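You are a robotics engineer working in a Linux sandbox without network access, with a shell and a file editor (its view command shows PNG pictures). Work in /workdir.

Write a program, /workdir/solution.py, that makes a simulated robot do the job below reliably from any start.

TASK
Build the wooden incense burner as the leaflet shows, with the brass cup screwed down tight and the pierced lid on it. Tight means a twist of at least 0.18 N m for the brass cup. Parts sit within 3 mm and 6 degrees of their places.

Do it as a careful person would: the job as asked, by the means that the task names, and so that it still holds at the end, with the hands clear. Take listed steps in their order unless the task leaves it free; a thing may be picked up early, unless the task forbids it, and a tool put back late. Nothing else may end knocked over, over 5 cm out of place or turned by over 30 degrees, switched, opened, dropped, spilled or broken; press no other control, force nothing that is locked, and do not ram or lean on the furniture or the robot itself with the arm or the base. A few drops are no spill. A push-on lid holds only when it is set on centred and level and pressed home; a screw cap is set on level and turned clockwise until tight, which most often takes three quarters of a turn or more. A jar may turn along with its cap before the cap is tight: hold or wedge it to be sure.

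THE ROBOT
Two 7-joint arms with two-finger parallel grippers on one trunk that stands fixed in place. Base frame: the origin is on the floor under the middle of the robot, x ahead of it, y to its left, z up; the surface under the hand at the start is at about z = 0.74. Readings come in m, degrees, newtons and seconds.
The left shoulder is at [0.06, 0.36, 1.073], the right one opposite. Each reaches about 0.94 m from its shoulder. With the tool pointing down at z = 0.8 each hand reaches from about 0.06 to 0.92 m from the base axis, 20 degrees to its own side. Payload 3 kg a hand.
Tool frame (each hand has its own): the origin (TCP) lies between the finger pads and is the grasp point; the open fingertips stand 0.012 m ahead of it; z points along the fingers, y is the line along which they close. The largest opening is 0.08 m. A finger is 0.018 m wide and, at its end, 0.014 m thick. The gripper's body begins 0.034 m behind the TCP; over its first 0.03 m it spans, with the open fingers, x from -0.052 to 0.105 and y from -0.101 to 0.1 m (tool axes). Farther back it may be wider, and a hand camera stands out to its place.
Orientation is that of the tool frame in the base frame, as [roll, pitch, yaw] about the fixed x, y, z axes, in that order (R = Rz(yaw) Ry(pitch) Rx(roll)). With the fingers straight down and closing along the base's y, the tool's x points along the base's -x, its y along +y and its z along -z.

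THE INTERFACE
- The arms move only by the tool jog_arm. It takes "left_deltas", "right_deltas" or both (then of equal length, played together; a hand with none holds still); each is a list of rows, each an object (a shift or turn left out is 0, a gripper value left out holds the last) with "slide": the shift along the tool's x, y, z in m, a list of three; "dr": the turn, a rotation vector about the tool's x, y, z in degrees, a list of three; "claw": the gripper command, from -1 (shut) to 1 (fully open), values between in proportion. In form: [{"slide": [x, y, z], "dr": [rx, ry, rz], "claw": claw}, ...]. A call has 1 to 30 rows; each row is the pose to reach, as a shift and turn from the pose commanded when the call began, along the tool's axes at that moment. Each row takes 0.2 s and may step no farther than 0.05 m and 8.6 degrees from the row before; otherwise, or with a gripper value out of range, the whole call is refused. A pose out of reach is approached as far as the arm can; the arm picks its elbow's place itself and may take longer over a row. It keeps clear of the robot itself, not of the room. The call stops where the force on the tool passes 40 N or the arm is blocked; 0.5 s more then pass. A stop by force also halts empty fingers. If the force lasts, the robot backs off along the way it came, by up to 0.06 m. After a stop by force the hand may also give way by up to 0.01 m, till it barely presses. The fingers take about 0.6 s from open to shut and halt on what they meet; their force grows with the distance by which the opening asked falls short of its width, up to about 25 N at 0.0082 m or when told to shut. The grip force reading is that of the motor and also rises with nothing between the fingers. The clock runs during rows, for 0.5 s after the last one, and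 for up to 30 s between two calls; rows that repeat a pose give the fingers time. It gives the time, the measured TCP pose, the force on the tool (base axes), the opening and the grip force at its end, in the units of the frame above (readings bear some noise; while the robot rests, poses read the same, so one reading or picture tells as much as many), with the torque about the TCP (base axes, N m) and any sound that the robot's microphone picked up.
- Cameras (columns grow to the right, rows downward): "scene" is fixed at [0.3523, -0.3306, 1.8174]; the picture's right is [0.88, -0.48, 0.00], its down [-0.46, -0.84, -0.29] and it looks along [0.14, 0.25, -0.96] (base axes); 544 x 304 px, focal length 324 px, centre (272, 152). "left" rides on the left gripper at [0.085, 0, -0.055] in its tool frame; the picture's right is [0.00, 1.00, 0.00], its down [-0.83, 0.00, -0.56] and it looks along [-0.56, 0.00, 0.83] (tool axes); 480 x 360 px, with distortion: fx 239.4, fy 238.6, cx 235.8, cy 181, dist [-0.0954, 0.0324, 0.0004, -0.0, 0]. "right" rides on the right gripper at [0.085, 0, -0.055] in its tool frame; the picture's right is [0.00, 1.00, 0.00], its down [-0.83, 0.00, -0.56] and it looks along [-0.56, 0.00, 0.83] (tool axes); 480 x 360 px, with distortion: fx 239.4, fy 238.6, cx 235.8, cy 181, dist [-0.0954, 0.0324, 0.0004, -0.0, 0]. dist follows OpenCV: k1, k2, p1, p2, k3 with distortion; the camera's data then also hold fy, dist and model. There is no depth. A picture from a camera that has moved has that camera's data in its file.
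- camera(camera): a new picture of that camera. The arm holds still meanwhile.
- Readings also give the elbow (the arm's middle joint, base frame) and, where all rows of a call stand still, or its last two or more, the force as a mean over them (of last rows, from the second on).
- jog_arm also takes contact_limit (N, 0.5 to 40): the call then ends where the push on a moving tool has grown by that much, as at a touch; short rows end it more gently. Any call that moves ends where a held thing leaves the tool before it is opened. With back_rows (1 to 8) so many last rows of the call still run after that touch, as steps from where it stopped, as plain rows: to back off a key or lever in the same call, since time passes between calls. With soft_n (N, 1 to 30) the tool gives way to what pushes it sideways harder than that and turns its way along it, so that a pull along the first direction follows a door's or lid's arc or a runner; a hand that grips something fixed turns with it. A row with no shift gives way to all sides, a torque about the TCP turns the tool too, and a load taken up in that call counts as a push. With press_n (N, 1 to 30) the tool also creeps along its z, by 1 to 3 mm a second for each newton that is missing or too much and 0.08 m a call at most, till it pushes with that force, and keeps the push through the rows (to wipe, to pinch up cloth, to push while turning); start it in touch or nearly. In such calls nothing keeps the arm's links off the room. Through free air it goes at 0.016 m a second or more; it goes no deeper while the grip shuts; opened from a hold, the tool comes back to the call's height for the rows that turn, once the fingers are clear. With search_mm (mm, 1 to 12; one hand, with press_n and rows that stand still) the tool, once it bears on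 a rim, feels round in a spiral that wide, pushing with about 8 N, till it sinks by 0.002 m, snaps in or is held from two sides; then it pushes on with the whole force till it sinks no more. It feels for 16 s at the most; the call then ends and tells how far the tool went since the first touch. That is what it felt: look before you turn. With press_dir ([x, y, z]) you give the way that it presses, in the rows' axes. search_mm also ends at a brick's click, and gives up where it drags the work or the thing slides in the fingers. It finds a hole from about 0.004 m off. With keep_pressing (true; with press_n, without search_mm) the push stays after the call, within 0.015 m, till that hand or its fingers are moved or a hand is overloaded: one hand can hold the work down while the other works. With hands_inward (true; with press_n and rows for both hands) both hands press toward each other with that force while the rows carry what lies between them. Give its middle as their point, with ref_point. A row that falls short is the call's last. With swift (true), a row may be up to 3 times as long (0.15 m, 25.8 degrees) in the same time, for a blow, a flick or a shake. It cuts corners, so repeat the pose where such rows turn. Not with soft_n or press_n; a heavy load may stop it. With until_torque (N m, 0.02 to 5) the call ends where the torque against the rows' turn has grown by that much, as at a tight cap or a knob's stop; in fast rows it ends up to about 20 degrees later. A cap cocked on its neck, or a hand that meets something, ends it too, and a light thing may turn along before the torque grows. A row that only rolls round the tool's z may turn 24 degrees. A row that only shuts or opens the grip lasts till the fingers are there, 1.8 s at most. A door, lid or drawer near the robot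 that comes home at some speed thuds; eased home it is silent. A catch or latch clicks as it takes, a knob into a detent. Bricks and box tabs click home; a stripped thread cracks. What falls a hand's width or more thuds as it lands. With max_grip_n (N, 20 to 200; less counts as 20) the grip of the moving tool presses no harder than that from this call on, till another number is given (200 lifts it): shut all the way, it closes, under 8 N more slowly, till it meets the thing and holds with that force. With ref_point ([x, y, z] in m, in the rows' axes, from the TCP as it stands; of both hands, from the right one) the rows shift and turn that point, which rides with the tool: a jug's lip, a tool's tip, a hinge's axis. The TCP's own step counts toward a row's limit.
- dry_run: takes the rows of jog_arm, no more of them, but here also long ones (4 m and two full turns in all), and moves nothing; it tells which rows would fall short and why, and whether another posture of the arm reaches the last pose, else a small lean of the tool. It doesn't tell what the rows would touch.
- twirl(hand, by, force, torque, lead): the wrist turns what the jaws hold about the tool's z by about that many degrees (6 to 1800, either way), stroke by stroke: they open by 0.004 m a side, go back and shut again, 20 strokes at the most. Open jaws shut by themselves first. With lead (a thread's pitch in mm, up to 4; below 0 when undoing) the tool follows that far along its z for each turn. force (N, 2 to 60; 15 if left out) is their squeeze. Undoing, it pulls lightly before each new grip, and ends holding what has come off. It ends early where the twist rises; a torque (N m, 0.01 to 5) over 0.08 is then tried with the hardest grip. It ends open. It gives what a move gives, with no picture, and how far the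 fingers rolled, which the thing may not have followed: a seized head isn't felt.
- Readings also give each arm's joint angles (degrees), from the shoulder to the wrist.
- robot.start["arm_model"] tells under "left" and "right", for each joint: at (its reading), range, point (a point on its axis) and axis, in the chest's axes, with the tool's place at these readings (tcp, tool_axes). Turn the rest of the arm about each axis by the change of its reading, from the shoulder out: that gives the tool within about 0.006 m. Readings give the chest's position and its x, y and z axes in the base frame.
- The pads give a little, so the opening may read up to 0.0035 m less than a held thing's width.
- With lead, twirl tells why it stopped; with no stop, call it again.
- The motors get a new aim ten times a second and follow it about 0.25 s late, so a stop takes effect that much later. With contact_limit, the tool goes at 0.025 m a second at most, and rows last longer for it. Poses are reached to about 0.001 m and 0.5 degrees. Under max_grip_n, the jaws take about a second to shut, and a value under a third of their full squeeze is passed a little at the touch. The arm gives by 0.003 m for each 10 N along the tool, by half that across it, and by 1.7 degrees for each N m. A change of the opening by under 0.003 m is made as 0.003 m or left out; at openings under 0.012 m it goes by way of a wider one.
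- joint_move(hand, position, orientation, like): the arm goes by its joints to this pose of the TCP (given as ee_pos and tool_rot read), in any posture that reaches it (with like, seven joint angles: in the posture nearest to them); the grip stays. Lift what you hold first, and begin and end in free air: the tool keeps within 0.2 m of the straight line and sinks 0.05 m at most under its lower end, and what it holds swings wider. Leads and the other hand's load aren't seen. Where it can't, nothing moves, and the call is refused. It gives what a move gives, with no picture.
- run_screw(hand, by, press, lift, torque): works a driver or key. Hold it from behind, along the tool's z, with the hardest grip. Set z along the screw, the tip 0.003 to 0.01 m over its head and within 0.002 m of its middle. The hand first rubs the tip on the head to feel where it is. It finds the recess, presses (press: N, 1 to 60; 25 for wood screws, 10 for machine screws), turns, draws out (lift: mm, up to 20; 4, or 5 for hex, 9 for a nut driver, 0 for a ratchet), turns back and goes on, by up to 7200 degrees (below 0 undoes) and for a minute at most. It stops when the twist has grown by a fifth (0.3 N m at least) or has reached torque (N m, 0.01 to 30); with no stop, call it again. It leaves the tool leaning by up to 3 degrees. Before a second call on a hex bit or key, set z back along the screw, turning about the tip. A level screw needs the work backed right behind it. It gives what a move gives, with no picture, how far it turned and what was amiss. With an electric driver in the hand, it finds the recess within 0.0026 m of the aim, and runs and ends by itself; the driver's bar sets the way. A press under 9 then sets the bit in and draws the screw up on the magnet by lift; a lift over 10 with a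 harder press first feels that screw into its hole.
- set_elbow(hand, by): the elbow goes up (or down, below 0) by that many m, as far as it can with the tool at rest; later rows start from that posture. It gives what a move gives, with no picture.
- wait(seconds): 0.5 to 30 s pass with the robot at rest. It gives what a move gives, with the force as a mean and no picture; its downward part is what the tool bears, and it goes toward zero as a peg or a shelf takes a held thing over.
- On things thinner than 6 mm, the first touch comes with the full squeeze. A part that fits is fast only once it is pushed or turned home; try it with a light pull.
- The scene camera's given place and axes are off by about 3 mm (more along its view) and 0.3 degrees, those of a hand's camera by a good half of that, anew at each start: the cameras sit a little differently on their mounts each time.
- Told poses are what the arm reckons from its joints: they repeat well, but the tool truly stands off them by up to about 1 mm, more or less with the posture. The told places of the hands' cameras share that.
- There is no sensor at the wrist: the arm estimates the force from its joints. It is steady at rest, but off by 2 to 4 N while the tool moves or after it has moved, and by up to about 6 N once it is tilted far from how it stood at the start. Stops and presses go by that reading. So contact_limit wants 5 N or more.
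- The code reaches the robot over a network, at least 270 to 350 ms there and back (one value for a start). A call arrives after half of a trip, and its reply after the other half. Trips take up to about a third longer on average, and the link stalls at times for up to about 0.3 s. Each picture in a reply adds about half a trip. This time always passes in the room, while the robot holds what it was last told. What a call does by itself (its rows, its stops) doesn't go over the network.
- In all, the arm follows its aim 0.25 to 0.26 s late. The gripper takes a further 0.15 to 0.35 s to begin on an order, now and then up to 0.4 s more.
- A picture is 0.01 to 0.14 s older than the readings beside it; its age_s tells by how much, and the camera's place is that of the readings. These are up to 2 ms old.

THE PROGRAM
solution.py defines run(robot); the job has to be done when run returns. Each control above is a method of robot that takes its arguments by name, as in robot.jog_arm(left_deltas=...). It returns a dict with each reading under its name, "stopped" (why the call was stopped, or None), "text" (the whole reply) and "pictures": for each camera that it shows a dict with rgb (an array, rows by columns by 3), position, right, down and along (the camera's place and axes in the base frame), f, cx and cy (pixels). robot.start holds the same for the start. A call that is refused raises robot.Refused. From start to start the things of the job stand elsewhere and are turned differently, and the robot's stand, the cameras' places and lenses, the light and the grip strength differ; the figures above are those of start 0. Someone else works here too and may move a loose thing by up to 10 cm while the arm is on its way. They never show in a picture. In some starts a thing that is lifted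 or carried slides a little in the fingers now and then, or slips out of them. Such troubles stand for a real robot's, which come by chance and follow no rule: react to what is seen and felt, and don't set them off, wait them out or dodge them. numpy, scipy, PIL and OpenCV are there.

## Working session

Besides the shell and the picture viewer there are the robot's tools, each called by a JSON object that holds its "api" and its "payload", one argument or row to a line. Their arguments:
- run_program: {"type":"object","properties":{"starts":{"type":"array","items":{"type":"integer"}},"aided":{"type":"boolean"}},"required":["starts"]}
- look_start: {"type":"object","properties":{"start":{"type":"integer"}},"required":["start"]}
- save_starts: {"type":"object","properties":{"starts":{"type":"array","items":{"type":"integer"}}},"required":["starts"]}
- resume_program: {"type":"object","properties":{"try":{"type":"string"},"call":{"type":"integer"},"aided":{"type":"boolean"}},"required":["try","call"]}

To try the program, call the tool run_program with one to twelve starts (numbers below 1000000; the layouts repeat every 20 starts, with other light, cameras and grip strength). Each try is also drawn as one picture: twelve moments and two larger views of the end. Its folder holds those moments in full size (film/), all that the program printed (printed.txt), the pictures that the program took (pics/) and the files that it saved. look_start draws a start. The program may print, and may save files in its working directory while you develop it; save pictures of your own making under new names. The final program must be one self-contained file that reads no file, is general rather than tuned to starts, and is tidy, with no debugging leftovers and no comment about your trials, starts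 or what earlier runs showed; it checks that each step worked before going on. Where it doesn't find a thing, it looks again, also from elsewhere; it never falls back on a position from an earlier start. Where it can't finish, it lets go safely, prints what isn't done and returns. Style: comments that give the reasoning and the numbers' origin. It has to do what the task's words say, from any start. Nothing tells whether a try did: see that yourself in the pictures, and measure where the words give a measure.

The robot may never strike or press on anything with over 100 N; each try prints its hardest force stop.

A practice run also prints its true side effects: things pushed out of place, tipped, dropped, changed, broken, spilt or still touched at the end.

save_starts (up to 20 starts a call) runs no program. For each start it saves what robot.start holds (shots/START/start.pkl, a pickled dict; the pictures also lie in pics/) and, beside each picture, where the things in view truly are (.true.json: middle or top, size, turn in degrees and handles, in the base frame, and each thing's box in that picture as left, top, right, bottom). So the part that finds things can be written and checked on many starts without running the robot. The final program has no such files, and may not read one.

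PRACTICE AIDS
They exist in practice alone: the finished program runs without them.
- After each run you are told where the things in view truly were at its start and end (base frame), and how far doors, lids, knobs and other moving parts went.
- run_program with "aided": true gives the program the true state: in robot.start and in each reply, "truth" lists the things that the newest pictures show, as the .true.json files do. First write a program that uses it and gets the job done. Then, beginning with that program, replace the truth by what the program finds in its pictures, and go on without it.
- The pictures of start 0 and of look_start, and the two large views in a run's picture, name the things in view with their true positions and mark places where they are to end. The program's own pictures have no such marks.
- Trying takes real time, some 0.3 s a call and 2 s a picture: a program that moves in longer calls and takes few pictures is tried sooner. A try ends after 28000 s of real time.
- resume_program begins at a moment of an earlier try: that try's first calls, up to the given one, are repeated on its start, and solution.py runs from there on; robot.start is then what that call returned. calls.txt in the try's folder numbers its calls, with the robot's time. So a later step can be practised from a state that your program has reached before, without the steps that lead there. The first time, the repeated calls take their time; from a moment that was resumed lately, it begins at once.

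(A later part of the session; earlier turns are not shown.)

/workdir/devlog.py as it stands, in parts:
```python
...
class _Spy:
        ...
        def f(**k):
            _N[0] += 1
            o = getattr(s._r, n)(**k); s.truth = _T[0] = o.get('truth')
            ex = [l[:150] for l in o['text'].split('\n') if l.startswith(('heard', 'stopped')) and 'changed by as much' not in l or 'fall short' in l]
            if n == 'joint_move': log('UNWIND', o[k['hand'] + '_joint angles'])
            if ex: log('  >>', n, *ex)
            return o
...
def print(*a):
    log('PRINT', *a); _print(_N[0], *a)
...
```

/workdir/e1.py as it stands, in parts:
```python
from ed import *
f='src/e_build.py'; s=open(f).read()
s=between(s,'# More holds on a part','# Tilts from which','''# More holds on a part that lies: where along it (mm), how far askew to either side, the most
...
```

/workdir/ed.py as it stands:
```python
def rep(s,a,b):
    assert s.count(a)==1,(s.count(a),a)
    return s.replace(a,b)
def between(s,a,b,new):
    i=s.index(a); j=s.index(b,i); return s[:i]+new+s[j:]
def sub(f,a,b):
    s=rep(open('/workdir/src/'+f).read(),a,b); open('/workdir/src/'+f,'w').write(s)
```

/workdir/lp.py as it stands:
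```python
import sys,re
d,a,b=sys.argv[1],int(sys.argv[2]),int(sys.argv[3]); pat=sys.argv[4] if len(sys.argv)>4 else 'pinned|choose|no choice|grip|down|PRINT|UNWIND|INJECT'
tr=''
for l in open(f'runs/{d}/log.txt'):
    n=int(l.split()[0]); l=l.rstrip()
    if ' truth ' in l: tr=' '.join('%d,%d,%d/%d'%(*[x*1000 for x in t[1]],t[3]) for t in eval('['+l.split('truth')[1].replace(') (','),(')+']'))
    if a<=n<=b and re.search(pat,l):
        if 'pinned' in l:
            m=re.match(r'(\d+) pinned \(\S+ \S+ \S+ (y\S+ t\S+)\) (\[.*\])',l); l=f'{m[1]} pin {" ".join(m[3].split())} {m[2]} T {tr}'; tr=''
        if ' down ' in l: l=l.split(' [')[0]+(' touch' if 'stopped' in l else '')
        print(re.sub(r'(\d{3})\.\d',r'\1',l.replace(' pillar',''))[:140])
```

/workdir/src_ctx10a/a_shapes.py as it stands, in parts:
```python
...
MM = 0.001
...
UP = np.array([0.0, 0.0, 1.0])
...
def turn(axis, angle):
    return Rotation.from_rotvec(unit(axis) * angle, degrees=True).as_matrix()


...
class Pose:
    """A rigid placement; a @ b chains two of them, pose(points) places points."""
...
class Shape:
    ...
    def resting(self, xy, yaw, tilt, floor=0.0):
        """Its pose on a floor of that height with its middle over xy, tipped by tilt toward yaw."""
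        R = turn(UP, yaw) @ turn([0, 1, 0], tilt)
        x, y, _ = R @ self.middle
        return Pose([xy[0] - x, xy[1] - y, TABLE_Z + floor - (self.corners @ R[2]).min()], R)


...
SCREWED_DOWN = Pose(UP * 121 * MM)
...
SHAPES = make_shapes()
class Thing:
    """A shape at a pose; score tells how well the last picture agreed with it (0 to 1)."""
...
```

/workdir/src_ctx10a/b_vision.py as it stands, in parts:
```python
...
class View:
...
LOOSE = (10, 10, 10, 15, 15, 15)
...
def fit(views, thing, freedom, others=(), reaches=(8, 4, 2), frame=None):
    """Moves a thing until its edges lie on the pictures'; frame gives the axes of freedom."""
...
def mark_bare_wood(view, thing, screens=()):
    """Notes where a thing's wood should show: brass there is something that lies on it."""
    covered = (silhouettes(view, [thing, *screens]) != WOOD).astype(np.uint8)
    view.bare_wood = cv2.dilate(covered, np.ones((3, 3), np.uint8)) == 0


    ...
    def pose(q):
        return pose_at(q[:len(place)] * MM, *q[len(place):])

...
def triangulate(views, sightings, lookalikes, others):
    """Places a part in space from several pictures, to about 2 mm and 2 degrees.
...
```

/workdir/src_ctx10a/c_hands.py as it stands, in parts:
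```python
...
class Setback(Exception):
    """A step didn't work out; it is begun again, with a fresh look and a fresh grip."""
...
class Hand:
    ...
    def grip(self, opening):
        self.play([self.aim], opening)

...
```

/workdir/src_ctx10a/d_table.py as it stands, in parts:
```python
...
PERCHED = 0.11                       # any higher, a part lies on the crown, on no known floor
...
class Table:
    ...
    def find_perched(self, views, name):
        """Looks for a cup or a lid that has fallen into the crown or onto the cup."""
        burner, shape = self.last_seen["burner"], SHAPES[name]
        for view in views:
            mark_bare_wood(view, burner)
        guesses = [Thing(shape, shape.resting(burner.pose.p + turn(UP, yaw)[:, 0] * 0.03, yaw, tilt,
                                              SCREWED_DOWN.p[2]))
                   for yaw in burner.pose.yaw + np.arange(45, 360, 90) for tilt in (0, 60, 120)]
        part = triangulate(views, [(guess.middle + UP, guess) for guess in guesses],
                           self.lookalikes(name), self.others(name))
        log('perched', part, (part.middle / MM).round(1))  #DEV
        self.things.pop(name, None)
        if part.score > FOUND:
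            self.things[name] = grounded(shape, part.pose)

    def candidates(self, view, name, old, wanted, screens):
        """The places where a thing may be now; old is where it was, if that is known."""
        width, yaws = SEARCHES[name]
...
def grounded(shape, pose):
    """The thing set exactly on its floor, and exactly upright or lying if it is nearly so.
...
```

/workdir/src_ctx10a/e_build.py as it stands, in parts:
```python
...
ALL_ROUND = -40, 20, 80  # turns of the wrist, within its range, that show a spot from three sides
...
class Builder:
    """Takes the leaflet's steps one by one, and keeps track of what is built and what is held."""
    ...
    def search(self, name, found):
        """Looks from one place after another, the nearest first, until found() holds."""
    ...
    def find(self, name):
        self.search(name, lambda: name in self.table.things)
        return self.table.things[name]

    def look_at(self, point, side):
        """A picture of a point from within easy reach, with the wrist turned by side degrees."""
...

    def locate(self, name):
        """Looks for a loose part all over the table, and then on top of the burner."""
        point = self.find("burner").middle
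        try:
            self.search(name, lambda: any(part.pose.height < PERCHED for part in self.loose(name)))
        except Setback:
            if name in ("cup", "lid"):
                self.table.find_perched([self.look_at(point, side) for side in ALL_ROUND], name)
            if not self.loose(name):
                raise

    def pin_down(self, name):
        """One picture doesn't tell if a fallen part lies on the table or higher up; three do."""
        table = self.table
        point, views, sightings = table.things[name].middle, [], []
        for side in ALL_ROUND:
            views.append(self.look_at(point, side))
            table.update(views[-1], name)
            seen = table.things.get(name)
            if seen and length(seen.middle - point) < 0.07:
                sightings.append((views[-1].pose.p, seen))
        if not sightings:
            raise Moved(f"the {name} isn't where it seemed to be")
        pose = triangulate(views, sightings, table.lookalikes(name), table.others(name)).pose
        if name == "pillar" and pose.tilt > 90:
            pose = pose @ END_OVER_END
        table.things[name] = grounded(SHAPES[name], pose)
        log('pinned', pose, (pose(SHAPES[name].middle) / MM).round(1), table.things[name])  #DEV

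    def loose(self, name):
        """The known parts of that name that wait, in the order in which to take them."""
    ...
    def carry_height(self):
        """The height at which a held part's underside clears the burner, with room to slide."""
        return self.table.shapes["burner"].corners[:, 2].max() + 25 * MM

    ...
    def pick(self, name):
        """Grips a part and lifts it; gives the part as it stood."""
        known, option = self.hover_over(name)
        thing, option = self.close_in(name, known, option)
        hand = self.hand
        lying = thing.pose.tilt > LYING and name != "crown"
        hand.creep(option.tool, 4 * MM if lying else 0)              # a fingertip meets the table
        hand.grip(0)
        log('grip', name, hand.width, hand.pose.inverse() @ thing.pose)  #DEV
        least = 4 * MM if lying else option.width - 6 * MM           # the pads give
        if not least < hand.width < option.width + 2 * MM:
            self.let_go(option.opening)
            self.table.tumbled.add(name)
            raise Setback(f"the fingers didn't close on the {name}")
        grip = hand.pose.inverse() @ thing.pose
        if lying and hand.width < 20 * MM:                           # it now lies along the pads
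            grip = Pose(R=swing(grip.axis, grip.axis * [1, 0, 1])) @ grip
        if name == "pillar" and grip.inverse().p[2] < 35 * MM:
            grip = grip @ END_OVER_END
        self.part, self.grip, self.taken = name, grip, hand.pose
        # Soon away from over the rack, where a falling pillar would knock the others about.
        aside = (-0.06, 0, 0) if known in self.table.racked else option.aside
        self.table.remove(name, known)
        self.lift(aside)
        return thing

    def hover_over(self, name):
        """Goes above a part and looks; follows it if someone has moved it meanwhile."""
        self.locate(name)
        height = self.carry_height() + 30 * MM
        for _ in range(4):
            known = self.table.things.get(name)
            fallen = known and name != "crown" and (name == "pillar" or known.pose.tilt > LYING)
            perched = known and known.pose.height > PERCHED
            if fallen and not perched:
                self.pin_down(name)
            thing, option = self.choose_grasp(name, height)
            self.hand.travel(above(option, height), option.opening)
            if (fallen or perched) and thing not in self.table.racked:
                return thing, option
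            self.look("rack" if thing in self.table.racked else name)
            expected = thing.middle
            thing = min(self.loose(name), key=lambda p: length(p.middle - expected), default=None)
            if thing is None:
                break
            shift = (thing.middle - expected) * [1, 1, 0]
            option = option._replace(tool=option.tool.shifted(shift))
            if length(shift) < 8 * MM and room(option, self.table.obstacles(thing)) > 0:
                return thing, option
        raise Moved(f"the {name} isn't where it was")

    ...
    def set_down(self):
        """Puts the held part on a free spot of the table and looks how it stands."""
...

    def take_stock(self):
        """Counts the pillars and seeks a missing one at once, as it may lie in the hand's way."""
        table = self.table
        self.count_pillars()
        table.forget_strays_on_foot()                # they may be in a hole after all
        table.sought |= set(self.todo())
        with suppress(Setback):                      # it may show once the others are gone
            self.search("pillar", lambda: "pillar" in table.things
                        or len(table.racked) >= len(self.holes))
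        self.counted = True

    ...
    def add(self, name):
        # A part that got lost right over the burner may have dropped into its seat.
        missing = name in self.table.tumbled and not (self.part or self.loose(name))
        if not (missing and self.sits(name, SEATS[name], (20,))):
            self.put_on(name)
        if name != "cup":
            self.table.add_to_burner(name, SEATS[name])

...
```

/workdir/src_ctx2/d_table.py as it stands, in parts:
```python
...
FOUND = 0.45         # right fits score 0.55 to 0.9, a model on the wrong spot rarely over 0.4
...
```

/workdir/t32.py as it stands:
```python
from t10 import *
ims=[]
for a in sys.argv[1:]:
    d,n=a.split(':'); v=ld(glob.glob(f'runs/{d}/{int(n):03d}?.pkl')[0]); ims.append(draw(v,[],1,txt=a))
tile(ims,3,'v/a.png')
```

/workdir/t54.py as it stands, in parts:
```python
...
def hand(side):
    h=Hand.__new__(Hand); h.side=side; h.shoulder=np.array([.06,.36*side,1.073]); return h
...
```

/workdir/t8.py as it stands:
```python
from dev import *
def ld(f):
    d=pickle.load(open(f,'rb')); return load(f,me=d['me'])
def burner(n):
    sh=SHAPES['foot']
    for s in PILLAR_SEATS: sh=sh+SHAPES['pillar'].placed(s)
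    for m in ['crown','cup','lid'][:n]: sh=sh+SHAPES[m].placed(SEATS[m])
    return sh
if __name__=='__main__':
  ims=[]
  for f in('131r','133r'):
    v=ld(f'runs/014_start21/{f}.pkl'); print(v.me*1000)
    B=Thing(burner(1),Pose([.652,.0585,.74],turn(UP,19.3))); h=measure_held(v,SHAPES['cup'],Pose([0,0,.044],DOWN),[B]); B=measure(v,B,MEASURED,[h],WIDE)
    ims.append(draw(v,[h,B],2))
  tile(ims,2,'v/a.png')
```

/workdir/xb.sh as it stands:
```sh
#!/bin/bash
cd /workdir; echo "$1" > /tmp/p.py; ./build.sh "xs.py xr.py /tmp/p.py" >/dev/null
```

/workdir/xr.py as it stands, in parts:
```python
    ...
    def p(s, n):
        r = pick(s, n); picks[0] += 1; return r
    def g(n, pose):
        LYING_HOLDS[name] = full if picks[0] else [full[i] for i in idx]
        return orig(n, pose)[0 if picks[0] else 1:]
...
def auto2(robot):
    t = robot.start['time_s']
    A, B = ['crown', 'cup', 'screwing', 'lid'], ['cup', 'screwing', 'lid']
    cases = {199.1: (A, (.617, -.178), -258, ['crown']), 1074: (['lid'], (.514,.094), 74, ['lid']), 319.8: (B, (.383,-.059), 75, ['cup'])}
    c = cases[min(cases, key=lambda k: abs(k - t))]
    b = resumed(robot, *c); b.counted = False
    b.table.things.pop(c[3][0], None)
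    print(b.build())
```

{"api": "resume_program", "payload": {
  "try": "066_start19",
  "call": 130,
  "aided": true
}}

```text
start 19: the program ran to its end; ended at 789 s after 254 calls; force stops 5, the hardest at 60 N; side effects: none; picture: runs/075_start19/film.png
truly, at the start (base frame, m): burner foot middle [0.616, -0.179, 0.806], turned -78.0 degrees; brass pillar middle [0.54, 0.184, 0.791], turned -68.0 degrees; brass pillar middle [0.558, 0.142, 0.791], turned -68.0 degrees; brass pillar middle [0.575, 0.099, 0.791], turned -68.0 degrees; brass pillar middle [0.592, 0.057, 0.791], turned -68.0 degrees; burner crown middle [0.434, -0.223, 0.77], turned 46.0 degrees; pierced lid middle [0.728, -0.38, 0.766], turned 21.0 degrees; brass cup middle [0.605, -0.299, 0.766], turned 120.0 degrees; pillar rack middle [0.566, 0.121, 0.753], turned -68.0 degrees; leaflet middle [0.858, -0.105, 0.873], turned -86.0 degrees
truly, at the end (base frame, m): burner foot middle [0.645, -0.2, 0.806], turned -62.0 degrees; brass pillar middle [0.743, -0.182, 0.749], turned -35.0 degrees; brass pillar middle [0.605, -0.188, 0.822], turned -70.0 degrees; brass pillar middle [0.683, -0.212, 0.821], turned -131.0 degrees; brass pillar middle [0.731, -0.153, 0.749], turned -38.0 degrees; burner crown middle [0.643, -0.199, 0.882], turned 69.0 degrees; pierced lid middle [0.728, -0.38, 0.766], turned 21.0 degrees; brass cup middle [0.605, -0.299, 0.766], turned 120.0 degrees
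28 Setback: the pillar isn't where it was.
47 Setback: the pillar isn't where it was.
66 Setback: the pillar isn't where it was.
84 Setback: the right hand has met something.
101 Setback: the right hand has met something.
115 Setback: the pillar isn't where it seemed to be.
127 Setback: the right hand has met something.
142 Setback: the pillar isn't where it seemed to be.
155 Setback: the pillar isn't where it seemed to be.
170 Setback: the pillar isn't where it seemed to be.
183 Setback: the pillar isn't where it seemed to be.
201 Setback: the right hand has met something.
215 Setback: the pillar isn't where it seemed to be.
228 Setback: the pillar isn't where it seemed to be.
245 Setback: the right hand has met something.
250 ['pillar', 'pillar', 'pillar', 'crown', 'cup', 'screwing', 'lid']
```

```bash
cd /workdir && sed -i "s#'src/#'#g" /tmp/e.py && PYTHONPATH=. python /tmp/e.py && ./xb.sh "def run(robot): auto2(robot)" && grep -c uncover_pillars solution.py
```

```text
2
```

{"api": "resume_program", "payload": {
  "try": "066_start19",
  "call": 130,
  "aided": true
}}

```text
start 19: the program ran to its end; ended at 932 s after 353 calls; force stops 0; side effects: none; picture: runs/076_start19/film.png
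truly, at the start (base frame, m): burner foot middle [0.616, -0.179, 0.806], turned -78.0 degrees; brass pillar middle [0.54, 0.184, 0.791], turned -68.0 degrees; brass pillar middle [0.558, 0.142, 0.791], turned -68.0 degrees; brass pillar middle [0.575, 0.099, 0.791], turned -68.0 degrees; brass pillar middle [0.592, 0.057, 0.791], turned -68.0 degrees; burner crown middle [0.434, -0.223, 0.77], turned 46.0 degrees; pierced lid middle [0.728, -0.38, 0.766], turned 21.0 degrees; brass cup middle [0.605, -0.299, 0.766], turned 120.0 degrees; pillar rack middle [0.566, 0.121, 0.753], turned -68.0 degrees; leaflet middle [0.858, -0.105, 0.873], turned -86.0 degrees
truly, at the end (base frame, m): burner foot middle [0.644, -0.191, 0.806], turned -63.0 degrees; brass pillar middle [0.743, -0.182, 0.749], turned -35.0 degrees; brass pillar middle [0.603, -0.178, 0.822], turned -81.0 degrees; brass pillar middle [0.683, -0.203, 0.821], turned -133.0 degrees; brass pillar middle [0.731, -0.153, 0.749], turned -38.0 degrees; burner crown middle [0.641, -0.19, 0.882], turned 78.0 degrees; pierced lid middle [0.728, -0.38, 0.766], turned 21.0 degrees; brass cup middle [0.605, -0.299, 0.766], turned 120.0 degrees
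19 Setback: the burner is nowhere to be seen.
40 Setback: the burner is nowhere to be seen.
61 Setback: the burner is nowhere to be seen.
82 Setback: the burner is nowhere to be seen.
136 Setback: the burner is nowhere to be seen.
157 Setback: the burner is nowhere to be seen.
178 Setback: the burner is nowhere to be seen.
199 Setback: the burner is nowhere to be seen.
220 Setback: the burner is nowhere to be seen.
241 Setback: the burner is nowhere to be seen.
262 Setback: the burner is nowhere to be seen.
283 Setback: the burner is nowhere to be seen.
304 Setback: the burner is nowhere to be seen.
325 Setback: the burner is nowhere to be seen.
346 Setback: the burner is nowhere to be seen.
349 ['crown', 'cup', 'screwing', 'lid']
```

```bash
cd /workdir && python lp.py 076_start19 0 140 '.' | grep -v truth | cut -c1-130 | sed -n '1,14p;40,75p'
```

```text
0 table None rack(564 118 738 y-248 t0.0)s0.90 burner racked []
0 table None rack cup(605 -298 740 y-25.5 t0.0)s0.86 lid(728 -380 739 y-0.1 t0.0)s0.86 racked []
2 table None rack lid(728 -380 739 y-4.0 t0.0)s0.88 cup(605 -298 740 y8.0 t0.0)s0.84 racked []
4 table None rack lid cup racked []
6 table None rack lid cup racked []
8 table None rack lid cup(606 -299 739 y9.5 t0.0)s0.80 racked []
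10 table None rack lid(728 -380 739 y-2.6 t0.0)s0.85 cup(605 -299 740 y10.5 t0.0)s0.78 racked []
13 table None rack(566 120 739 y-248 t0.1)s0.92 lid cup racked []
15 table None rack(566 119 738 y-248 t0.0)s0.72 lid cup racked []
17 table None rack lid cup racked []
19 table None rack(565 119 739 y-248 t0.0)s0.93 lid cup racked []
19 PRINT Setback: the burner is nowhere to be seen.
21 table None rack lid cup racked []
23 table None rack lid cup racked []
74 table None rack lid cup racked []
76 table None rack lid(729 -381 739 y-6.0 t0.0)s0.84 cup(605 -299 739 y-30.8 t0.0)s0.82 racked []
78 table None rack lid(728 -381 739 y-6.1 t0.0)s0.85 cup(605 -299 739 y-30.9 t0.0)s0.74 racked []
80 table None rack lid(728 -380 739 y-4.9 t0.0)s0.84 cup(605 -299 740 y3.6 t0.0)s0.78 racked []
82 table None rack lid(728 -380 739 y-4.3 t0.0)s0.90 cup(605 -298 740 y14.6 t0.0)s0.85 racked []
82 PRINT Setback: the burner is nowhere to be seen.
84 table None rack lid(728 -380 739 y-3.9 t0.0)s0.90 cup(605 -298 740 y-4.1 t0.0)s0.84 racked []
86 table None rack lid(728 -381 739 y-3.8 t0.0)s0.91 cup(605 -298 740 y-9.5 t0.0)s0.86 racked []
88 table None rack(567 121 737 y-67.8 t0.0)s0.90 lid cup racked []
90 table None rack burner(644 -191 740 y-243 t0.2)s0.45 lid cup racked []
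92 table None rack burner lid cup racked []
94 table None rack burner lid cup(606 -299 738 y0.8 t0.0)s0.74 racked []
96 table None rack lid(728 -380 739 y32.2 t0.0)s0.87 cup(606 -299 740 y-0.5 t0.0)s0.84 racked []
98 table None rack lid cup(605 -298 740 y25.6 t0.0)s0.84 racked []
100 table None rack lid cup racked []
103 table None rack(566 120 739 y-68.2 t0.1)s0.89 lid cup racked []
105 table None rack(566 119 738 y-68.0 t0.0)s0.73 lid cup racked []
107 table None rack lid cup racked []
109 table None rack(565 120 739 y-68.1 t0.0)s0.93 lid cup racked []
116 perched (645 -190 852 y-192 t7.0)s0.80 [ 641 -189  882]
119 table None rack crown(645 -190 852 y-192 t6.9)s0.64 lid cup(605 -298 740 y27.6 t0.0)s0.85 racked []
121 table None rack crown lid cup racked []
123 table None rack crown lid(729 -382 739 y-9.9 t0.0)s0.88 cup racked []
125 table None rack crown lid cup(606 -299 739 y31.1 t0.0)s0.73 racked []
127 table None rack crown lid(728 -380 739 y-10.8 t0.0)s0.85 cup(606 -299 740 y16.4 t0.0)s0.79 racked []
130 table None rack(566 120 739 y-248 t0.1)s0.91 crown lid cup racked []
132 table None rack(566 119 738 y-68.1 t0.0)s0.73 crown lid cup racked []
134 table None rack crown lid cup racked []
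136 table None rack(565 120 739 y-68.1 t0.0)s0.93 crown lid cup racked []
136 PRINT Setback: the burner is nowhere to be seen.
138 table None rack(565 119 739 y-68.1 t0.0)s0.93 crown lid cup racked []
140 table None rack(565 119 739 y-248 t0.0)s0.94 crown lid cup racked []
```

```bash
cd /workdir && cat > /tmp/e.py <<'E'
from ed import sub
E_,D_,B_='e_build.py','d_table.py','b_vision.py'
sub(E_,'''        point = self.find("burner").middle
        try:
            self.search(name, lambda: any(part.pose.height < PERCHED for part in self.loose(name)))
        except Setback:
            if name != "pillar":
                self.table.find_perched([self.look_at(point, side) for side in ALL_ROUND], name)
            if not self.loose(name):
                raise
''','''        try:
            self.search(name, lambda: any(part.pose.height < PERCHED for part in self.loose(name)))
        except Setback:
            point = self.table.last_seen["burner"].middle
            if name != "pillar":
                self.table.find_perched([self.look_at(point, side) for side in ALL_ROUND], name)
            if not self.loose(name):
                raise
        else:
            self.find("burner")                      # the hand has to keep clear of it
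''')
sub(D_,'''            self.things[name] = grounded(shape, part.pose)

    def cand''','''            self.things[name] = grounded(shape, part.pose)
            self.things["burner"] = burner           # even if the crown hides it

    def cand''')
E
PYTHONPATH=. python /tmp/e.py && sed -i 's/(.617, -.178), -258/(.643, -.190), -245/' xr.py && ./xb.sh "def run(robot): auto2(robot)" && grep -c "even if the crown" solution.py
```

```text
1
```

{"api": "resume_program", "payload": {
  "try": "066_start19",
  "call": 130,
  "aided": true
}}

```text
start 19: the program ran to its end; ended at 961 s after 307 calls; force stops 0; side effects: none; picture: runs/077_start19/film.png
truly, at the start (base frame, m): burner foot middle [0.616, -0.179, 0.806], turned -78.0 degrees; brass pillar middle [0.54, 0.184, 0.791], turned -68.0 degrees; brass pillar middle [0.558, 0.142, 0.791], turned -68.0 degrees; brass pillar middle [0.575, 0.099, 0.791], turned -68.0 degrees; brass pillar middle [0.592, 0.057, 0.791], turned -68.0 degrees; burner crown middle [0.434, -0.223, 0.77], turned 46.0 degrees; pierced lid middle [0.728, -0.38, 0.766], turned 21.0 degrees; brass cup middle [0.605, -0.299, 0.766], turned 120.0 degrees; pillar rack middle [0.566, 0.121, 0.753], turned -68.0 degrees; leaflet middle [0.858, -0.105, 0.873], turned -86.0 degrees
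truly, at the end (base frame, m): burner foot middle [0.644, -0.191, 0.806], turned -63.0 degrees; brass pillar middle [0.743, -0.182, 0.749], turned -35.0 degrees; brass pillar middle [0.607, -0.178, 0.821], turned -77.0 degrees; brass pillar middle [0.682, -0.203, 0.821], turned -133.0 degrees; brass pillar middle [0.731, -0.153, 0.749], turned -38.0 degrees; burner crown middle [0.414, 0.018, 0.77], turned -30.0 degrees; pierced lid middle [0.728, -0.38, 0.766], turned 21.0 degrees; brass cup middle [0.605, -0.299, 0.766], turned 120.0 degrees
26 Setback: the crown is nowhere to be seen.
117 Setback: neither hand had a free way to the pillar.
127 Setback: neither hand had a free way to the pillar.
137 Setback: neither hand had a free way to the pillar.
156 Setback: neither hand had a free way to the pillar.
166 Setback: neither hand had a free way to the pillar.
185 Setback: neither hand had a free way to the pillar.
195 Setback: neither hand had a free way to the pillar.
214 Setback: neither hand had a free way to the pillar.
224 Setback: neither hand had a free way to the pillar.
243 Setback: neither hand had a free way to the pillar.
262 Setback: neither hand had a free way to the pillar.
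272 Setback: neither hand had a free way to the pillar.
282 Setback: neither hand had a free way to the pillar.
301 Setback: neither hand had a free way to the pillar.
303 ['pillar', 'pillar', 'crown', 'cup', 'screwing', 'lid']
```

```bash
cd /workdir && python lp.py 077_start19 0 117 'perched|PRINT|count|close|grip|choose|no choice|pinned' | cut -c1-130; python t32.py 077_start19:22 077_start19:24 077_start19:26 077_start19:109 077_start19:111 077_start19:113 || ls runs/077_start19 | head -70 | tr '\n' ' '
```

```text
26 perched (639 -194 901 y-190 t10.3)s0.27 [ 644 -191  871]
26 PRINT Setback: the crown is nowhere to be seen.
55 perched (645 -190 852 y-12.3 t6.9)s0.79 [ 641 -189  882]
82 perched (645 -190 852 y-12.3 t7.0)s0.79 [ 641 -190.   882]
83 choose right -18.3 18 (686 -199 889 y77.7 t14.5) 6
87 close crown (645 -190 852 y-12.0 t6.8)s0.84
90 grip crown 0.0057 (-0.3 31.1 46.8 y-269 t21.5)
92 choose right -16.4 -121 (390 -20.0 772 y-29.9 t21.5) 177
102 count (645 -190 740 y-243 t0.1)s0.85 [0.75 0.04 0.45 0.  ] [np.float64(0.5), np.float64(4.4), np.float64(0.7), np.float64(8.3)
104 count (646 -190 740 y-243 t0.2)s0.84 [0.83 0.02 0.58 0.  ] [np.float64(0.6), np.float64(3.2), np.float64(0.1), np.float64(3.5)
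106 count (644 -190 740 y-243 t0.1)s0.75 [0.68 0.   0.64 0.02] [np.float64(0.6), np.float64(3.9), np.float64(0.7), np.float64(5.1)
115 pin [ 732 -152 748] y-128 t87.0 T 743,-182,749/90 731,-153,749/90 414,18,770/0
115 no choice right 0
117 no choice left 0
117 PRINT Setback: neither hand had a free way to the.
```

```bash
cd /workdir && grep -H perched runs/07[2-4]*/log.txt | cut -c1-140; cat > t56.py <<'E'
from t10 import *
import dev
def F(x): return '(%.0f %.0f %.0f y%.0f t%.0f)s%.2f'%(*(x.middle/MM),x.pose.yaw%90,x.pose.tilt,x.score)
b=Thing(burner(4),Pose([.643,-.190,.74],turn(UP,-245)),.8)
sets=[('077_start19',(22,24,26)),('077_start19',(51,53,55)),('066_start19',(134,136,138)),('076_start19',(112,114,116))]
for d,ns in sets:
    out=[]
    for tilts,mark in (((0,60,120),1),((0,),1),((0,),0)):
        vs=[ld(glob.glob(f'runs/{d}/{n:03d}?.pkl')[0]) for n in ns]; shape=SHAPES['crown']
        if mark:
            for v in vs: mark_bare_wood(v,b)
        gs=[Thing(shape, shape.resting(b.pose.p + turn(UP, yaw)[:, 0] * 0.03, yaw, tilt,SCREWED_DOWN.p[2])) for yaw in b.pose.yaw + np.arange(45, 360, 90) for tilt in tilts]
        out.append(F(triangulate(vs,[(g.middle+UP,g) for g in gs],[b],[b])))
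    vs=[ld(glob.glob(f'runs/{d}/{n:03d}?.pkl')[0]) for n in ns]
    t0=time.time()
    fs=[fit(vs,Thing(shape,b.pose@Pose(UP*.112,turn(UP,y))),LOOSE,[b],(30,20,10,5,2)) for y in range(0,90,15)]
    print(*out,'|',[round(float(f.score),2) for f in fs],round(time.time()-t0,1))
E
python t56.py
```

```text
runs/072_start16/log.txt:8 perched (537.2 118.4 904.7 y5.8 t50.2)s0.56 [552.  132.8 921.9]
runs/073_start3/log.txt:8 perched (538.8 -57.7 877.6 y69.8 t67.8)s0.74 [546.5 -34.6 887.5]
runs/073_start3/log.txt:29 perched (536.3 -58.7 877.8 y65.5 t68.8)s0.75 [544.3 -35.5 887.3]
runs/073_start3/log.txt:50 perched (475.7 -13.7 964.8 y5.4 t55.2)s0.10 [497.1 -10.2 979.9]
runs/074_start9/log.txt:8 perched (393.9 -78.6 860.6 y56.6 t0.6)s0.77 [393.7 -78.8 886.9]
(642 -190 883 y78 t7)s0.80 (642 -190 883 y78 t7)s0.81 (642 -190 883 y78 t7)s0.81 | [0.1, 0.07, 0.8, 0.8, 0.8, 0.8] 0.5
(642 -190 883 y78 t7)s0.79 (642 -190 883 y78 t7)s0.80 (642 -190 883 y78 t7)s0.80 | [0.07, 0.07, 0.8, 0.8, 0.8, 0.8] 0.6
(642 -190 883 y78 t7)s0.80 (642 -190 883 y78 t7)s0.80 (642 -190 883 y78 t7)s0.80 | [0.09, 0.07, 0.8, 0.8, 0.8, 0.8] 0.6
(642 -190 883 y78 t7)s0.81 (642 -190 883 y78 t7)s0.80 (642 -190 883 y78 t7)s0.80 | [0.06, 0.07, 0.8, 0.8, 0.8, 0.8] 0.6
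```

```bash
cd /workdir && cat > /tmp/e.py <<'E'
from ed import sub
D_='d_table.py'
sub(D_,'''            self.things["burner"] = burner           # even if the crown hides it
''','')
sub(D_,'''        burner, shape = self.last_seen["burner"], SHAPES[name]
''','''        burner, shape = self.last_seen["burner"], SHAPES[name]
        self.things["burner"] = burner               # even if the crown hides it
''')
E
PYTHONPATH=. python /tmp/e.py && ./xb.sh "def run(robot): auto2(robot)" && grep -c "even if the crown" solution.py
```

```text
1
```

{"api": "resume_program", "payload": {
  "try": "066_start9",
  "call": 193,
  "aided": true
}}

```text
start 9: the program ran to its end; ended at 720 s after 252 calls; force stops 0; side effects: none; picture: runs/078_start9/film.png
truly, at the start (base frame, m): burner foot middle [0.383, -0.058, 0.806], turned -105.0 degrees; brass pillar middle [0.553, 0.338, 0.791], turned -82.0 degrees; brass pillar middle [0.559, 0.292, 0.791], turned -82.0 degrees; brass pillar middle [0.566, 0.247, 0.791], turned -82.0 degrees; brass pillar middle [0.572, 0.201, 0.791], turned -82.0 degrees; burner crown middle [0.607, -0.112, 0.77], turned -75.0 degrees; pierced lid middle [0.616, -0.365, 0.766], turned 155.0 degrees; brass cup middle [0.524, -0.257, 0.766], turned -77.0 degrees; pillar rack middle [0.562, 0.269, 0.753], turned -82.0 degrees; leaflet middle [0.811, -0.033, 0.873], turned -85.0 degrees
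truly, at the end (base frame, m): burner foot middle [0.385, -0.046, 0.806], turned -125.0 degrees; brass pillar middle [0.378, -0.008, 0.821], turned -112.0 degrees; brass pillar middle [0.346, -0.053, 0.821], turned 159.0 degrees; burner crown middle [0.384, -0.047, 0.876], turned 55.0 degrees; pierced lid middle [0.385, -0.045, 0.932], turned 152.0 degrees; brass cup middle [0.385, -0.046, 0.887], turned -117.0 degrees; pillar rack middle [0.562, 0.269, 0.753], turned -82.0 degrees
248 []
```

{"api": "resume_program", "payload": {
  "try": "070_start16",
  "call": 657,
  "aided": true
}}

```text
start 16: the program ran to its end; ended at 1493 s after 200 calls; force stops 0; side effects: burner crown was dropped, not set down; burner cup was dropped, not set down; burner lid was dropped, not set down; picture: runs/079_start16/film.png
truly, at the start (base frame, m): burner foot middle [0.505, 0.09, 0.806], turned -174.0 degrees; brass pillar middle [0.576, 0.354, 0.791], turned -72.0 degrees; brass pillar middle [0.591, 0.311, 0.791], turned -72.0 degrees; brass pillar middle [0.605, 0.267, 0.791], turned -72.0 degrees; brass pillar middle [0.619, 0.223, 0.791], turned -72.0 degrees; burner crown middle [0.39, -0.187, 0.77], turned 70.0 degrees; pierced lid middle [0.543, -0.247, 0.766], turned -97.0 degrees; brass cup middle [0.675, -0.245, 0.766], turned -13.0 degrees; pillar rack middle [0.598, 0.289, 0.753], turned -72.0 degrees; leaflet middle [0.84, 0.084, 0.873], turned -88.0 degrees
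truly, at the end (base frame, m): burner crown middle [0.514, 0.094, 0.876], turned 74.0 degrees; pierced lid middle [0.552, 0.133, 0.922], turned -113.0 degrees; brass cup middle [0.514, 0.094, 0.887], turned -65.0 degrees; pillar rack middle [0.598, 0.289, 0.753], turned -72.0 degrees
25 Setback: the lid isn't where it seemed to be.
37 Setback: the lid isn't where it seemed to be.
49 Setback: the lid isn't where it seemed to be.
61 Setback: the lid isn't where it seemed to be.
73 Setback: the lid isn't where it seemed to be.
85 Setback: the lid isn't where it seemed to be.
97 Setback: the lid isn't where it seemed to be.
109 Setback: the lid isn't where it seemed to be.
121 Setback: the lid isn't where it seemed to be.
133 Setback: the lid isn't where it seemed to be.
145 Setback: the lid isn't where it seemed to be.
157 Setback: the lid isn't where it seemed to be.
169 Setback: the lid isn't where it seemed to be.
181 Setback: the lid isn't where it seemed to be.
193 Setback: the lid isn't where it seemed to be.
196 ['lid']
```

```bash
cd /workdir && python lp.py 079_start16 0 37 'table|PRINT' | cut -c1-130; python lp.py 073_start3 0 70 'perched|PRINT|close|grip|choose|no choice|pinned' | cut -c1-130; ls runs/072_start16 | grep -v pkl
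```

```text
0 table None rack(598 286 738 y-252 t0.1)s0.88 burner racked []
0 table None rack burner(514 93.3 739 y74.4 t0.1)s0.72 racked []
5 table None rack burner(513 93.8 740 y74.4 t0.0)s0.72 racked []
8 table None rack burner(513 95.1 739 y74.4 t0.3)s0.72 racked []
10 table None rack burner racked []
12 table None rack burner racked []
14 table None rack burner racked []
16 table None rack burner racked []
19 table None rack(597 288 738 y-252 t0.1)s0.92 burner(513 93.5 739 y74.5 t0.1)s0.64 lid(675 67.9 768 y-200 t100)s0.77 racked []
21 table lid rack burner(513 94.1 739 y74.3 t0.2)s0.64 racked []
23 table lid rack burner racked []
25 table lid rack(596 289 738 y-252 t0.1)s0.70 burner racked []
25 PRINT Setback: the lid isn't where it seemed to be.
27 table None rack(596 289 738 y-252 t0.1)s0.70 burner racked []
31 table None rack(597 288 738 y-252 t0.1)s0.93 burner(513 93.6 739 y74.5 t0.1)s0.64 lid(674 67.8 768 y-204 t100)s0.81 racked []
33 table lid rack burner(512 94.4 739 y74.3 t0.2)s0.63 racked []
35 table lid rack burner racked []
37 table lid rack(596 289 738 y-252 t0.1)s0.71 burner racked []
37 PRINT Setback: the lid isn't where it seemed to be.
8 perched (538 -57.7 877 y69.8 t67.8)s0.74 [546 -34.6 887]
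9 choose right 37.5 -8 (551 -19.1 894 y71.4 t0.0) 5
13 close cup (538 -57.6 878 y69.6 t67.8)s0.78
16 grip cup 0.0569 (40.5 0.7 18.2 y1.5 t112)
18 PRINT Setback: the fingers didn't close on the cup.
29 perched (536 -58.7 877 y65.5 t68.8)s0.75 [544 -35.5 887]
30 choose right 45.5 -9 (549 -19.9 893 y71.0 t25.0) 5
34 close cup (536 -58.6 878 y65.6 t68.8)s0.81
37 grip cup 0.0572 (44.4 -0.2 -1.5 y-0.8 t86.1)
39 PRINT Setback: the fingers didn't close on the cup.
50 perched (475 -13.7 964 y5.4 t55.2)s0.10 [497 -10.2 979]
69 PRINT Setback: the cup is nowhere to be seen.
69 PRINT False ['cup', 'screwing', 'lid']
calls.txt
film
film.png
log.txt
pics
printed.txt
solution.py
```

```bash
cd /workdir && cat > /tmp/e.py <<'E'
from ed import sub
import re
E_,D_='e_build.py','d_table.py'
s=open('src/'+E_).read()
a=s.index('    def locate(self, name):'); b=s.index('    def pin_down(')
s=s[:a]+'''    def look_on_burner(self, name):
        """Whether a fallen part has stayed on top of the burner; from afar that can't be told."""
        if name == "pillar" or name not in self.table.tumbled:
            return False
        point = self.table.last_seen["burner"].middle
        return self.table.find_perched([self.look_at(point, side) for side in ALL_ROUND], name)

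'''+s[b:]
a=s.index('    def uncover_pillars('); b=s.index('    def take_stock(')
s=s[:a]+s[b:]
open('src/'+E_,'w').write(s)
sub(E_,'''        if "crown" in table.tumbled:
            self.uncover_pillars()
''','''        if self.look_on_burner("crown"):             # caught on the rod, it hides the pillars
            self.pick("crown")
            self.set_down()
''')
sub(E_,'''        self.locate(name)
        for _ in range(4):
''','''        perched = self.look_on_burner(name)
        self.find("burner")
        self.search(name, lambda: self.loose(name))
        height = self.carry_height() + (70 if perched else 30) * MM
        for _ in range(4):
''')
sub(E_,'''            perched = known and known.pose.height > PERCHED
''','')
sub(E_,'''            height = self.carry_height() + (70 if perched else 30) * MM
            thing, option''','''            thing, option''')
sub(D_,'''        self.things.pop(name, None)
        if part.score > FOUND:
            self.things[name] = grounded(shape, part.pose)
''','''        found = part.score > FOUND and part.pose.height > PERCHED
        if found:
            self.things[name] = grounded(shape, part.pose)
        return found
''')
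sub(D_,'''"""Looks for a part that has fallen onto the top of the burner and stayed there."""''','''"""Whether the pictures show a part that has fallen onto the top of the burner."""''')
E
PYTHONPATH=. python /tmp/e.py && sed -n '/def hover_over/,/def choose_grasp/p' src/e_build.py && cat > xp.py <<'E'

# false-positive probe of the perched search, and a crown let fall from just over its seat
_add0 = Builder.add
def _ad(s, name):
    if name not in s.table.tumbled and not s.part:
        keep = dict(s.table.things); s.table.tumbled.add(name)
        print('PROBE', name, s.look_on_burner(name)); s.table.tumbled.discard(name); s.table.things = keep
    _add0(s, name)
Builder.add = _ad
_pd = Builder.push_down; _done = []
def _p(s, way):
    if s.part == 'crown' and not _done:
        _done.append(1); s.hand.grip(0.03); raise Setback('INJECTED')
    _pd(s, way)
Builder.push_down = _p
E
./build.sh xp.py
```

```text
    def hover_over(self, name):
        """Goes above a part and looks; follows it if someone has moved it meanwhile."""
        perched = self.look_on_burner(name)
        self.find("burner")
        self.search(name, lambda: self.loose(name))
        height = self.carry_height() + (70 if perched else 30) * MM
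        for _ in range(4):
            known = self.table.things.get(name)
            fallen = known and name != "crown" and (name == "pillar" or known.pose.tilt > LYING)
            if fallen and not perched:
                self.pin_down(name)
            thing, option = self.choose_grasp(name, height)
            self.hand.travel(above(option, height), option.opening)
            if (fallen or perched) and thing not in self.table.racked:
                return thing, option
            self.look("rack" if thing in self.table.racked else name)
            expected = thing.middle
            thing = min(self.loose(name), key=lambda p: length(p.middle - expected), default=None)
            if thing is None:
                break
            shift = (thing.middle - expected) * [1, 1, 0]
            option = option._replace(tool=option.tool.shifted(shift))
            if length(shift) < 8 * MM and room(option, self.table.obstacles(thing)) > 0:
                return thing, option
        raise Moved(f"the {name} isn't where it was")

    def choose_grasp(self, name, height):
2128 solution.py
```

{"api": "run_program", "payload": {
  "starts": [407,408,409,410,415,416],
  "aided": true
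}}

```text
start 407: the program ran to its end; ended at 1657 s after 847 calls; force stops 0; side effects: burner pillar on the floor; picture: runs/080_start407/film.png
truly, at the start (base frame, m): burner foot middle [0.531, 0.045, 0.806], turned 3.0 degrees; brass pillar middle [0.685, 0.344, 0.791], turned -98.0 degrees; brass pillar middle [0.679, 0.299, 0.791], turned -98.0 degrees; brass pillar middle [0.673, 0.253, 0.791], turned -98.0 degrees; brass pillar middle [0.667, 0.208, 0.791], turned -98.0 degrees; burner crown middle [0.573, -0.17, 0.77], turned 145.0 degrees; pierced lid middle [0.792, -0.332, 0.766], turned 12.0 degrees; brass cup middle [0.708, -0.193, 0.766], turned 121.0 degrees; pillar rack middle [0.676, 0.276, 0.753], turned -98.0 degrees; leaflet middle [0.899, -0.041, 0.873], turned -91.0 degrees
truly, at the end (base frame, m): burner foot middle [0.562, 0.05, 0.806], turned 6.0 degrees; brass pillar middle [0.593, 0.025, 0.821], turned -12.0 degrees; brass pillar middle [0.572, 0.07, 0.804], turned 124.0 degrees; brass pillar middle [0.465, 0.262, 0.749], turned -60.0 degrees; burner crown middle [0.48, 0.026, 0.792], turned -84.0 degrees; pierced lid middle [0.792, -0.332, 0.766], turned 12.0 degrees; brass cup middle [0.708, -0.193, 0.766], turned 121.0 degrees; pillar rack middle [0.671, 0.276, 0.753], turned -95.0 degrees
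94 Setback: the part slipped out of the fingers.
190 PROBE crown False
208 Setback: INJECTED.
301 Setback: the right hand has met something.
392 Setback: the right hand has met something.
427 Setback: the left hand has met something.
453 Setback: the part slipped out of the fingers.
488 Setback: the left hand has met something.
521 Setback: the left hand has met something.
554 Setback: the left hand has met something.
587 Setback: the left hand has met something.
620 Setback: the left hand has met something.
654 Setback: the left hand has met something.
687 Setback: the left hand has met something.
770 Setback: the left hand has met something.
805 Setback: the left hand has met something.
810 Setback: the part slipped out of the fingers.
829 Setback: the pillar isn't where it seemed to be.
842 Setback: the pillar isn't where it was.
847 Not done: pillar, pillar, pillar, crown, cup, screwing, lid.

start 408: the program ran to its end; ended at 703 s after 424 calls; force stops 0; side effects: none; picture: runs/080_start408/film.png
truly, at the start (base frame, m): burner foot middle [0.675, -0.105, 0.806], turned 79.0 degrees; brass pillar middle [0.649, 0.149, 0.791], turned -125.0 degrees; brass pillar middle [0.623, 0.112, 0.791], turned -125.0 degrees; brass pillar middle [0.596, 0.074, 0.791], turned -125.0 degrees; brass pillar middle [0.57, 0.036, 0.791], turned -125.0 degrees; burner crown middle [0.434, -0.174, 0.77], turned 124.0 degrees; pierced lid middle [0.557, -0.491, 0.766], turned -58.0 degrees; brass cup middle [0.706, -0.266, 0.766], turned -131.0 degrees; pillar rack middle [0.609, 0.093, 0.753], turned -125.0 degrees; leaflet middle [0.874, -0.064, 0.873], turned -85.0 degrees
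truly, at the end (base frame, m): burner foot middle [0.678, -0.103, 0.806], turned 74.0 degrees; brass pillar middle [0.644, -0.122, 0.821], turned -44.0 degrees; brass pillar middle [0.659, -0.068, 0.821], turned -164.0 degrees; brass pillar middle [0.698, -0.137, 0.821], turned -81.0 degrees; brass pillar middle [0.713, -0.084, 0.821], turned -72.0 degrees; burner crown middle [0.679, -0.103, 0.876], turned 74.0 degrees; pierced lid middle [0.679, -0.103, 0.932], turned -56.0 degrees; brass cup middle [0.678, -0.103, 0.887], turned -161.0 degrees
127 PROBE crown False
145 Setback: INJECTED.
215 PROBE cup False
400 PROBE lid False
424 The incense burner is built.

start 409: the program ran to its end; ended at 949 s after 544 calls; force stops 0; side effects: none; picture: runs/080_start409/film.png
truly, at the start (base frame, m): burner foot middle [0.383, -0.058, 0.806], turned -105.0 degrees; brass pillar middle [0.553, 0.338, 0.791], turned -82.0 degrees; brass pillar middle [0.559, 0.292, 0.791], turned -82.0 degrees; brass pillar middle [0.566, 0.247, 0.791], turned -82.0 degrees; brass pillar middle [0.572, 0.201, 0.791], turned -82.0 degrees; burner crown middle [0.607, -0.112, 0.77], turned -75.0 degrees; pierced lid middle [0.616, -0.365, 0.766], turned 155.0 degrees; brass cup middle [0.524, -0.257, 0.766], turned -77.0 degrees; pillar rack middle [0.562, 0.269, 0.753], turned -82.0 degrees
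truly, at the end (base frame, m): burner foot middle [0.4, -0.061, 0.806], turned -128.0 degrees; brass pillar middle [0.439, -0.056, 0.821], turned 106.0 degrees; burner crown middle [0.401, -0.061, 0.876], turned -38.0 degrees; pierced lid middle [0.401, -0.061, 0.932], turned 163.0 degrees; brass cup middle [0.4, -0.061, 0.887], turned -111.0 degrees; pillar rack middle [0.562, 0.269, 0.753], turned -82.0 degrees
112 PROBE crown False
120 Setback: the crown isn't where it was.
130 PROBE crown False
148 Setback: INJECTED.
150 Setback: the part slipped out of the fingers.
320 PROBE cup False
521 PROBE lid False
544 The incense burner is built.

start 410: the program ran to its end; ended at 673 s after 417 calls; force stops 0; side effects: burner pillar on the floor; picture: runs/080_start410/film.png
truly, at the start (base frame, m): burner foot middle [0.519, -0.16, 0.806], turned -48.0 degrees; brass pillar middle [0.594, 0.19, 0.791], turned -82.0 degrees; brass pillar middle [0.6, 0.144, 0.791], turned -82.0 degrees; brass pillar middle [0.606, 0.099, 0.791], turned -82.0 degrees; brass pillar middle [0.613, 0.053, 0.791], turned -82.0 degrees; burner crown middle [0.452, 0.139, 0.77], turned 57.0 degrees; pierced lid middle [0.778, -0.317, 0.766], turned 156.0 degrees; brass cup middle [0.4, -0.318, 0.766], turned -20.0 degrees; pillar rack middle [0.603, 0.121, 0.753], turned -82.0 degrees; leaflet middle [0.836, -0.022, 0.873], turned -84.0 degrees
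truly, at the end (base frame, m): burner foot middle [0.525, -0.158, 0.806], turned -65.0 degrees; brass pillar middle [0.538, -0.121, 0.821], turned 106.0 degrees; brass pillar middle [0.378, 0.123, 0.009], turned -69.0 degrees; brass pillar middle [0.511, -0.195, 0.821], turned -134.0 degrees; brass pillar middle [0.562, -0.171, 0.821], turned -126.0 degrees; burner crown middle [0.525, -0.158, 0.876], turned 115.0 degrees; pierced lid middle [0.525, -0.158, 0.932], turned 143.0 degrees; brass cup middle [0.525, -0.158, 0.887], turned -13.0 degrees
116 PROBE crown False
134 Setback: INJECTED.
178 PROBE cup False
184 Setback: the cup isn't where it was.
193 PROBE cup False
394 PROBE lid False
417 The incense burner is built.

start 415: the program ran to its end; ended at 657 s after 411 calls; force stops 0; side effects: none; picture: runs/080_start415/film.png
truly, at the start (base frame, m): burner foot middle [0.662, -0.049, 0.806], turned 155.0 degrees; brass pillar middle [0.439, 0.163, 0.791], turned -65.0 degrees; brass pillar middle [0.458, 0.121, 0.791], turned -65.0 degrees; brass pillar middle [0.477, 0.08, 0.791], turned -65.0 degrees; brass pillar middle [0.496, 0.038, 0.791], turned -65.0 degrees; burner crown middle [0.649, -0.247, 0.77], turned -103.0 degrees; pierced lid middle [0.522, -0.407, 0.766], turned -146.0 degrees; brass cup middle [0.672, -0.413, 0.766], turned -67.0 degrees; pillar rack middle [0.467, 0.101, 0.753], turned -65.0 degrees
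truly, at the end (base frame, m): burner foot middle [0.667, -0.044, 0.806], turned 151.0 degrees; brass pillar middle [0.628, -0.055, 0.821], turned -85.0 degrees; brass pillar middle [0.678, -0.082, 0.821], turned -95.0 degrees; brass pillar middle [0.656, -0.007, 0.821], turned -21.0 degrees; brass pillar middle [0.705, -0.034, 0.821], turned -76.0 degrees; burner crown middle [0.667, -0.045, 0.876], turned 150.0 degrees; pierced lid middle [0.667, -0.044, 0.932], turned -170.0 degrees; brass cup middle [0.667, -0.044, 0.887], turned -61.0 degrees
117 PROBE crown False
135 Setback: INJECTED.
205 PROBE cup False
390 PROBE lid False
411 The incense burner is built.

start 416: the program ran to its end; ended at 696 s after 422 calls; force stops 0; side effects: none; picture: runs/080_start416/film.png
truly, at the start (base frame, m): burner foot middle [0.505, 0.09, 0.806], turned -174.0 degrees; brass pillar middle [0.576, 0.355, 0.791], turned -72.0 degrees; brass pillar middle [0.59, 0.311, 0.791], turned -72.0 degrees; brass pillar middle [0.604, 0.267, 0.791], turned -72.0 degrees; brass pillar middle [0.619, 0.223, 0.791], turned -72.0 degrees; burner crown middle [0.39, -0.187, 0.77], turned 70.0 degrees; pierced lid middle [0.543, -0.246, 0.766], turned -97.0 degrees; brass cup middle [0.675, -0.244, 0.766], turned -13.0 degrees; pillar rack middle [0.597, 0.289, 0.753], turned -72.0 degrees; leaflet middle [0.84, 0.084, 0.873], turned -88.0 degrees
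truly, at the end (base frame, m): burner foot middle [0.511, 0.09, 0.806], turned -179.0 degrees; brass pillar middle [0.483, 0.117, 0.821], turned -76.0 degrees; brass pillar middle [0.54, 0.062, 0.821], turned -123.0 degrees; brass pillar middle [0.484, 0.061, 0.821], turned -165.0 degrees; burner crown middle [0.511, 0.089, 0.876], turned -179.0 degrees; pierced lid middle [0.512, 0.09, 0.932], turned -107.0 degrees; brass cup middle [0.511, 0.09, 0.887], turned -3.0 degrees; pillar rack middle [0.598, 0.289, 0.753], turned -72.0 degrees
111 PROBE crown False
129 Setback: INJECTED.
203 PROBE cup False
397 PROBE lid False
422 The incense burner is built.
```

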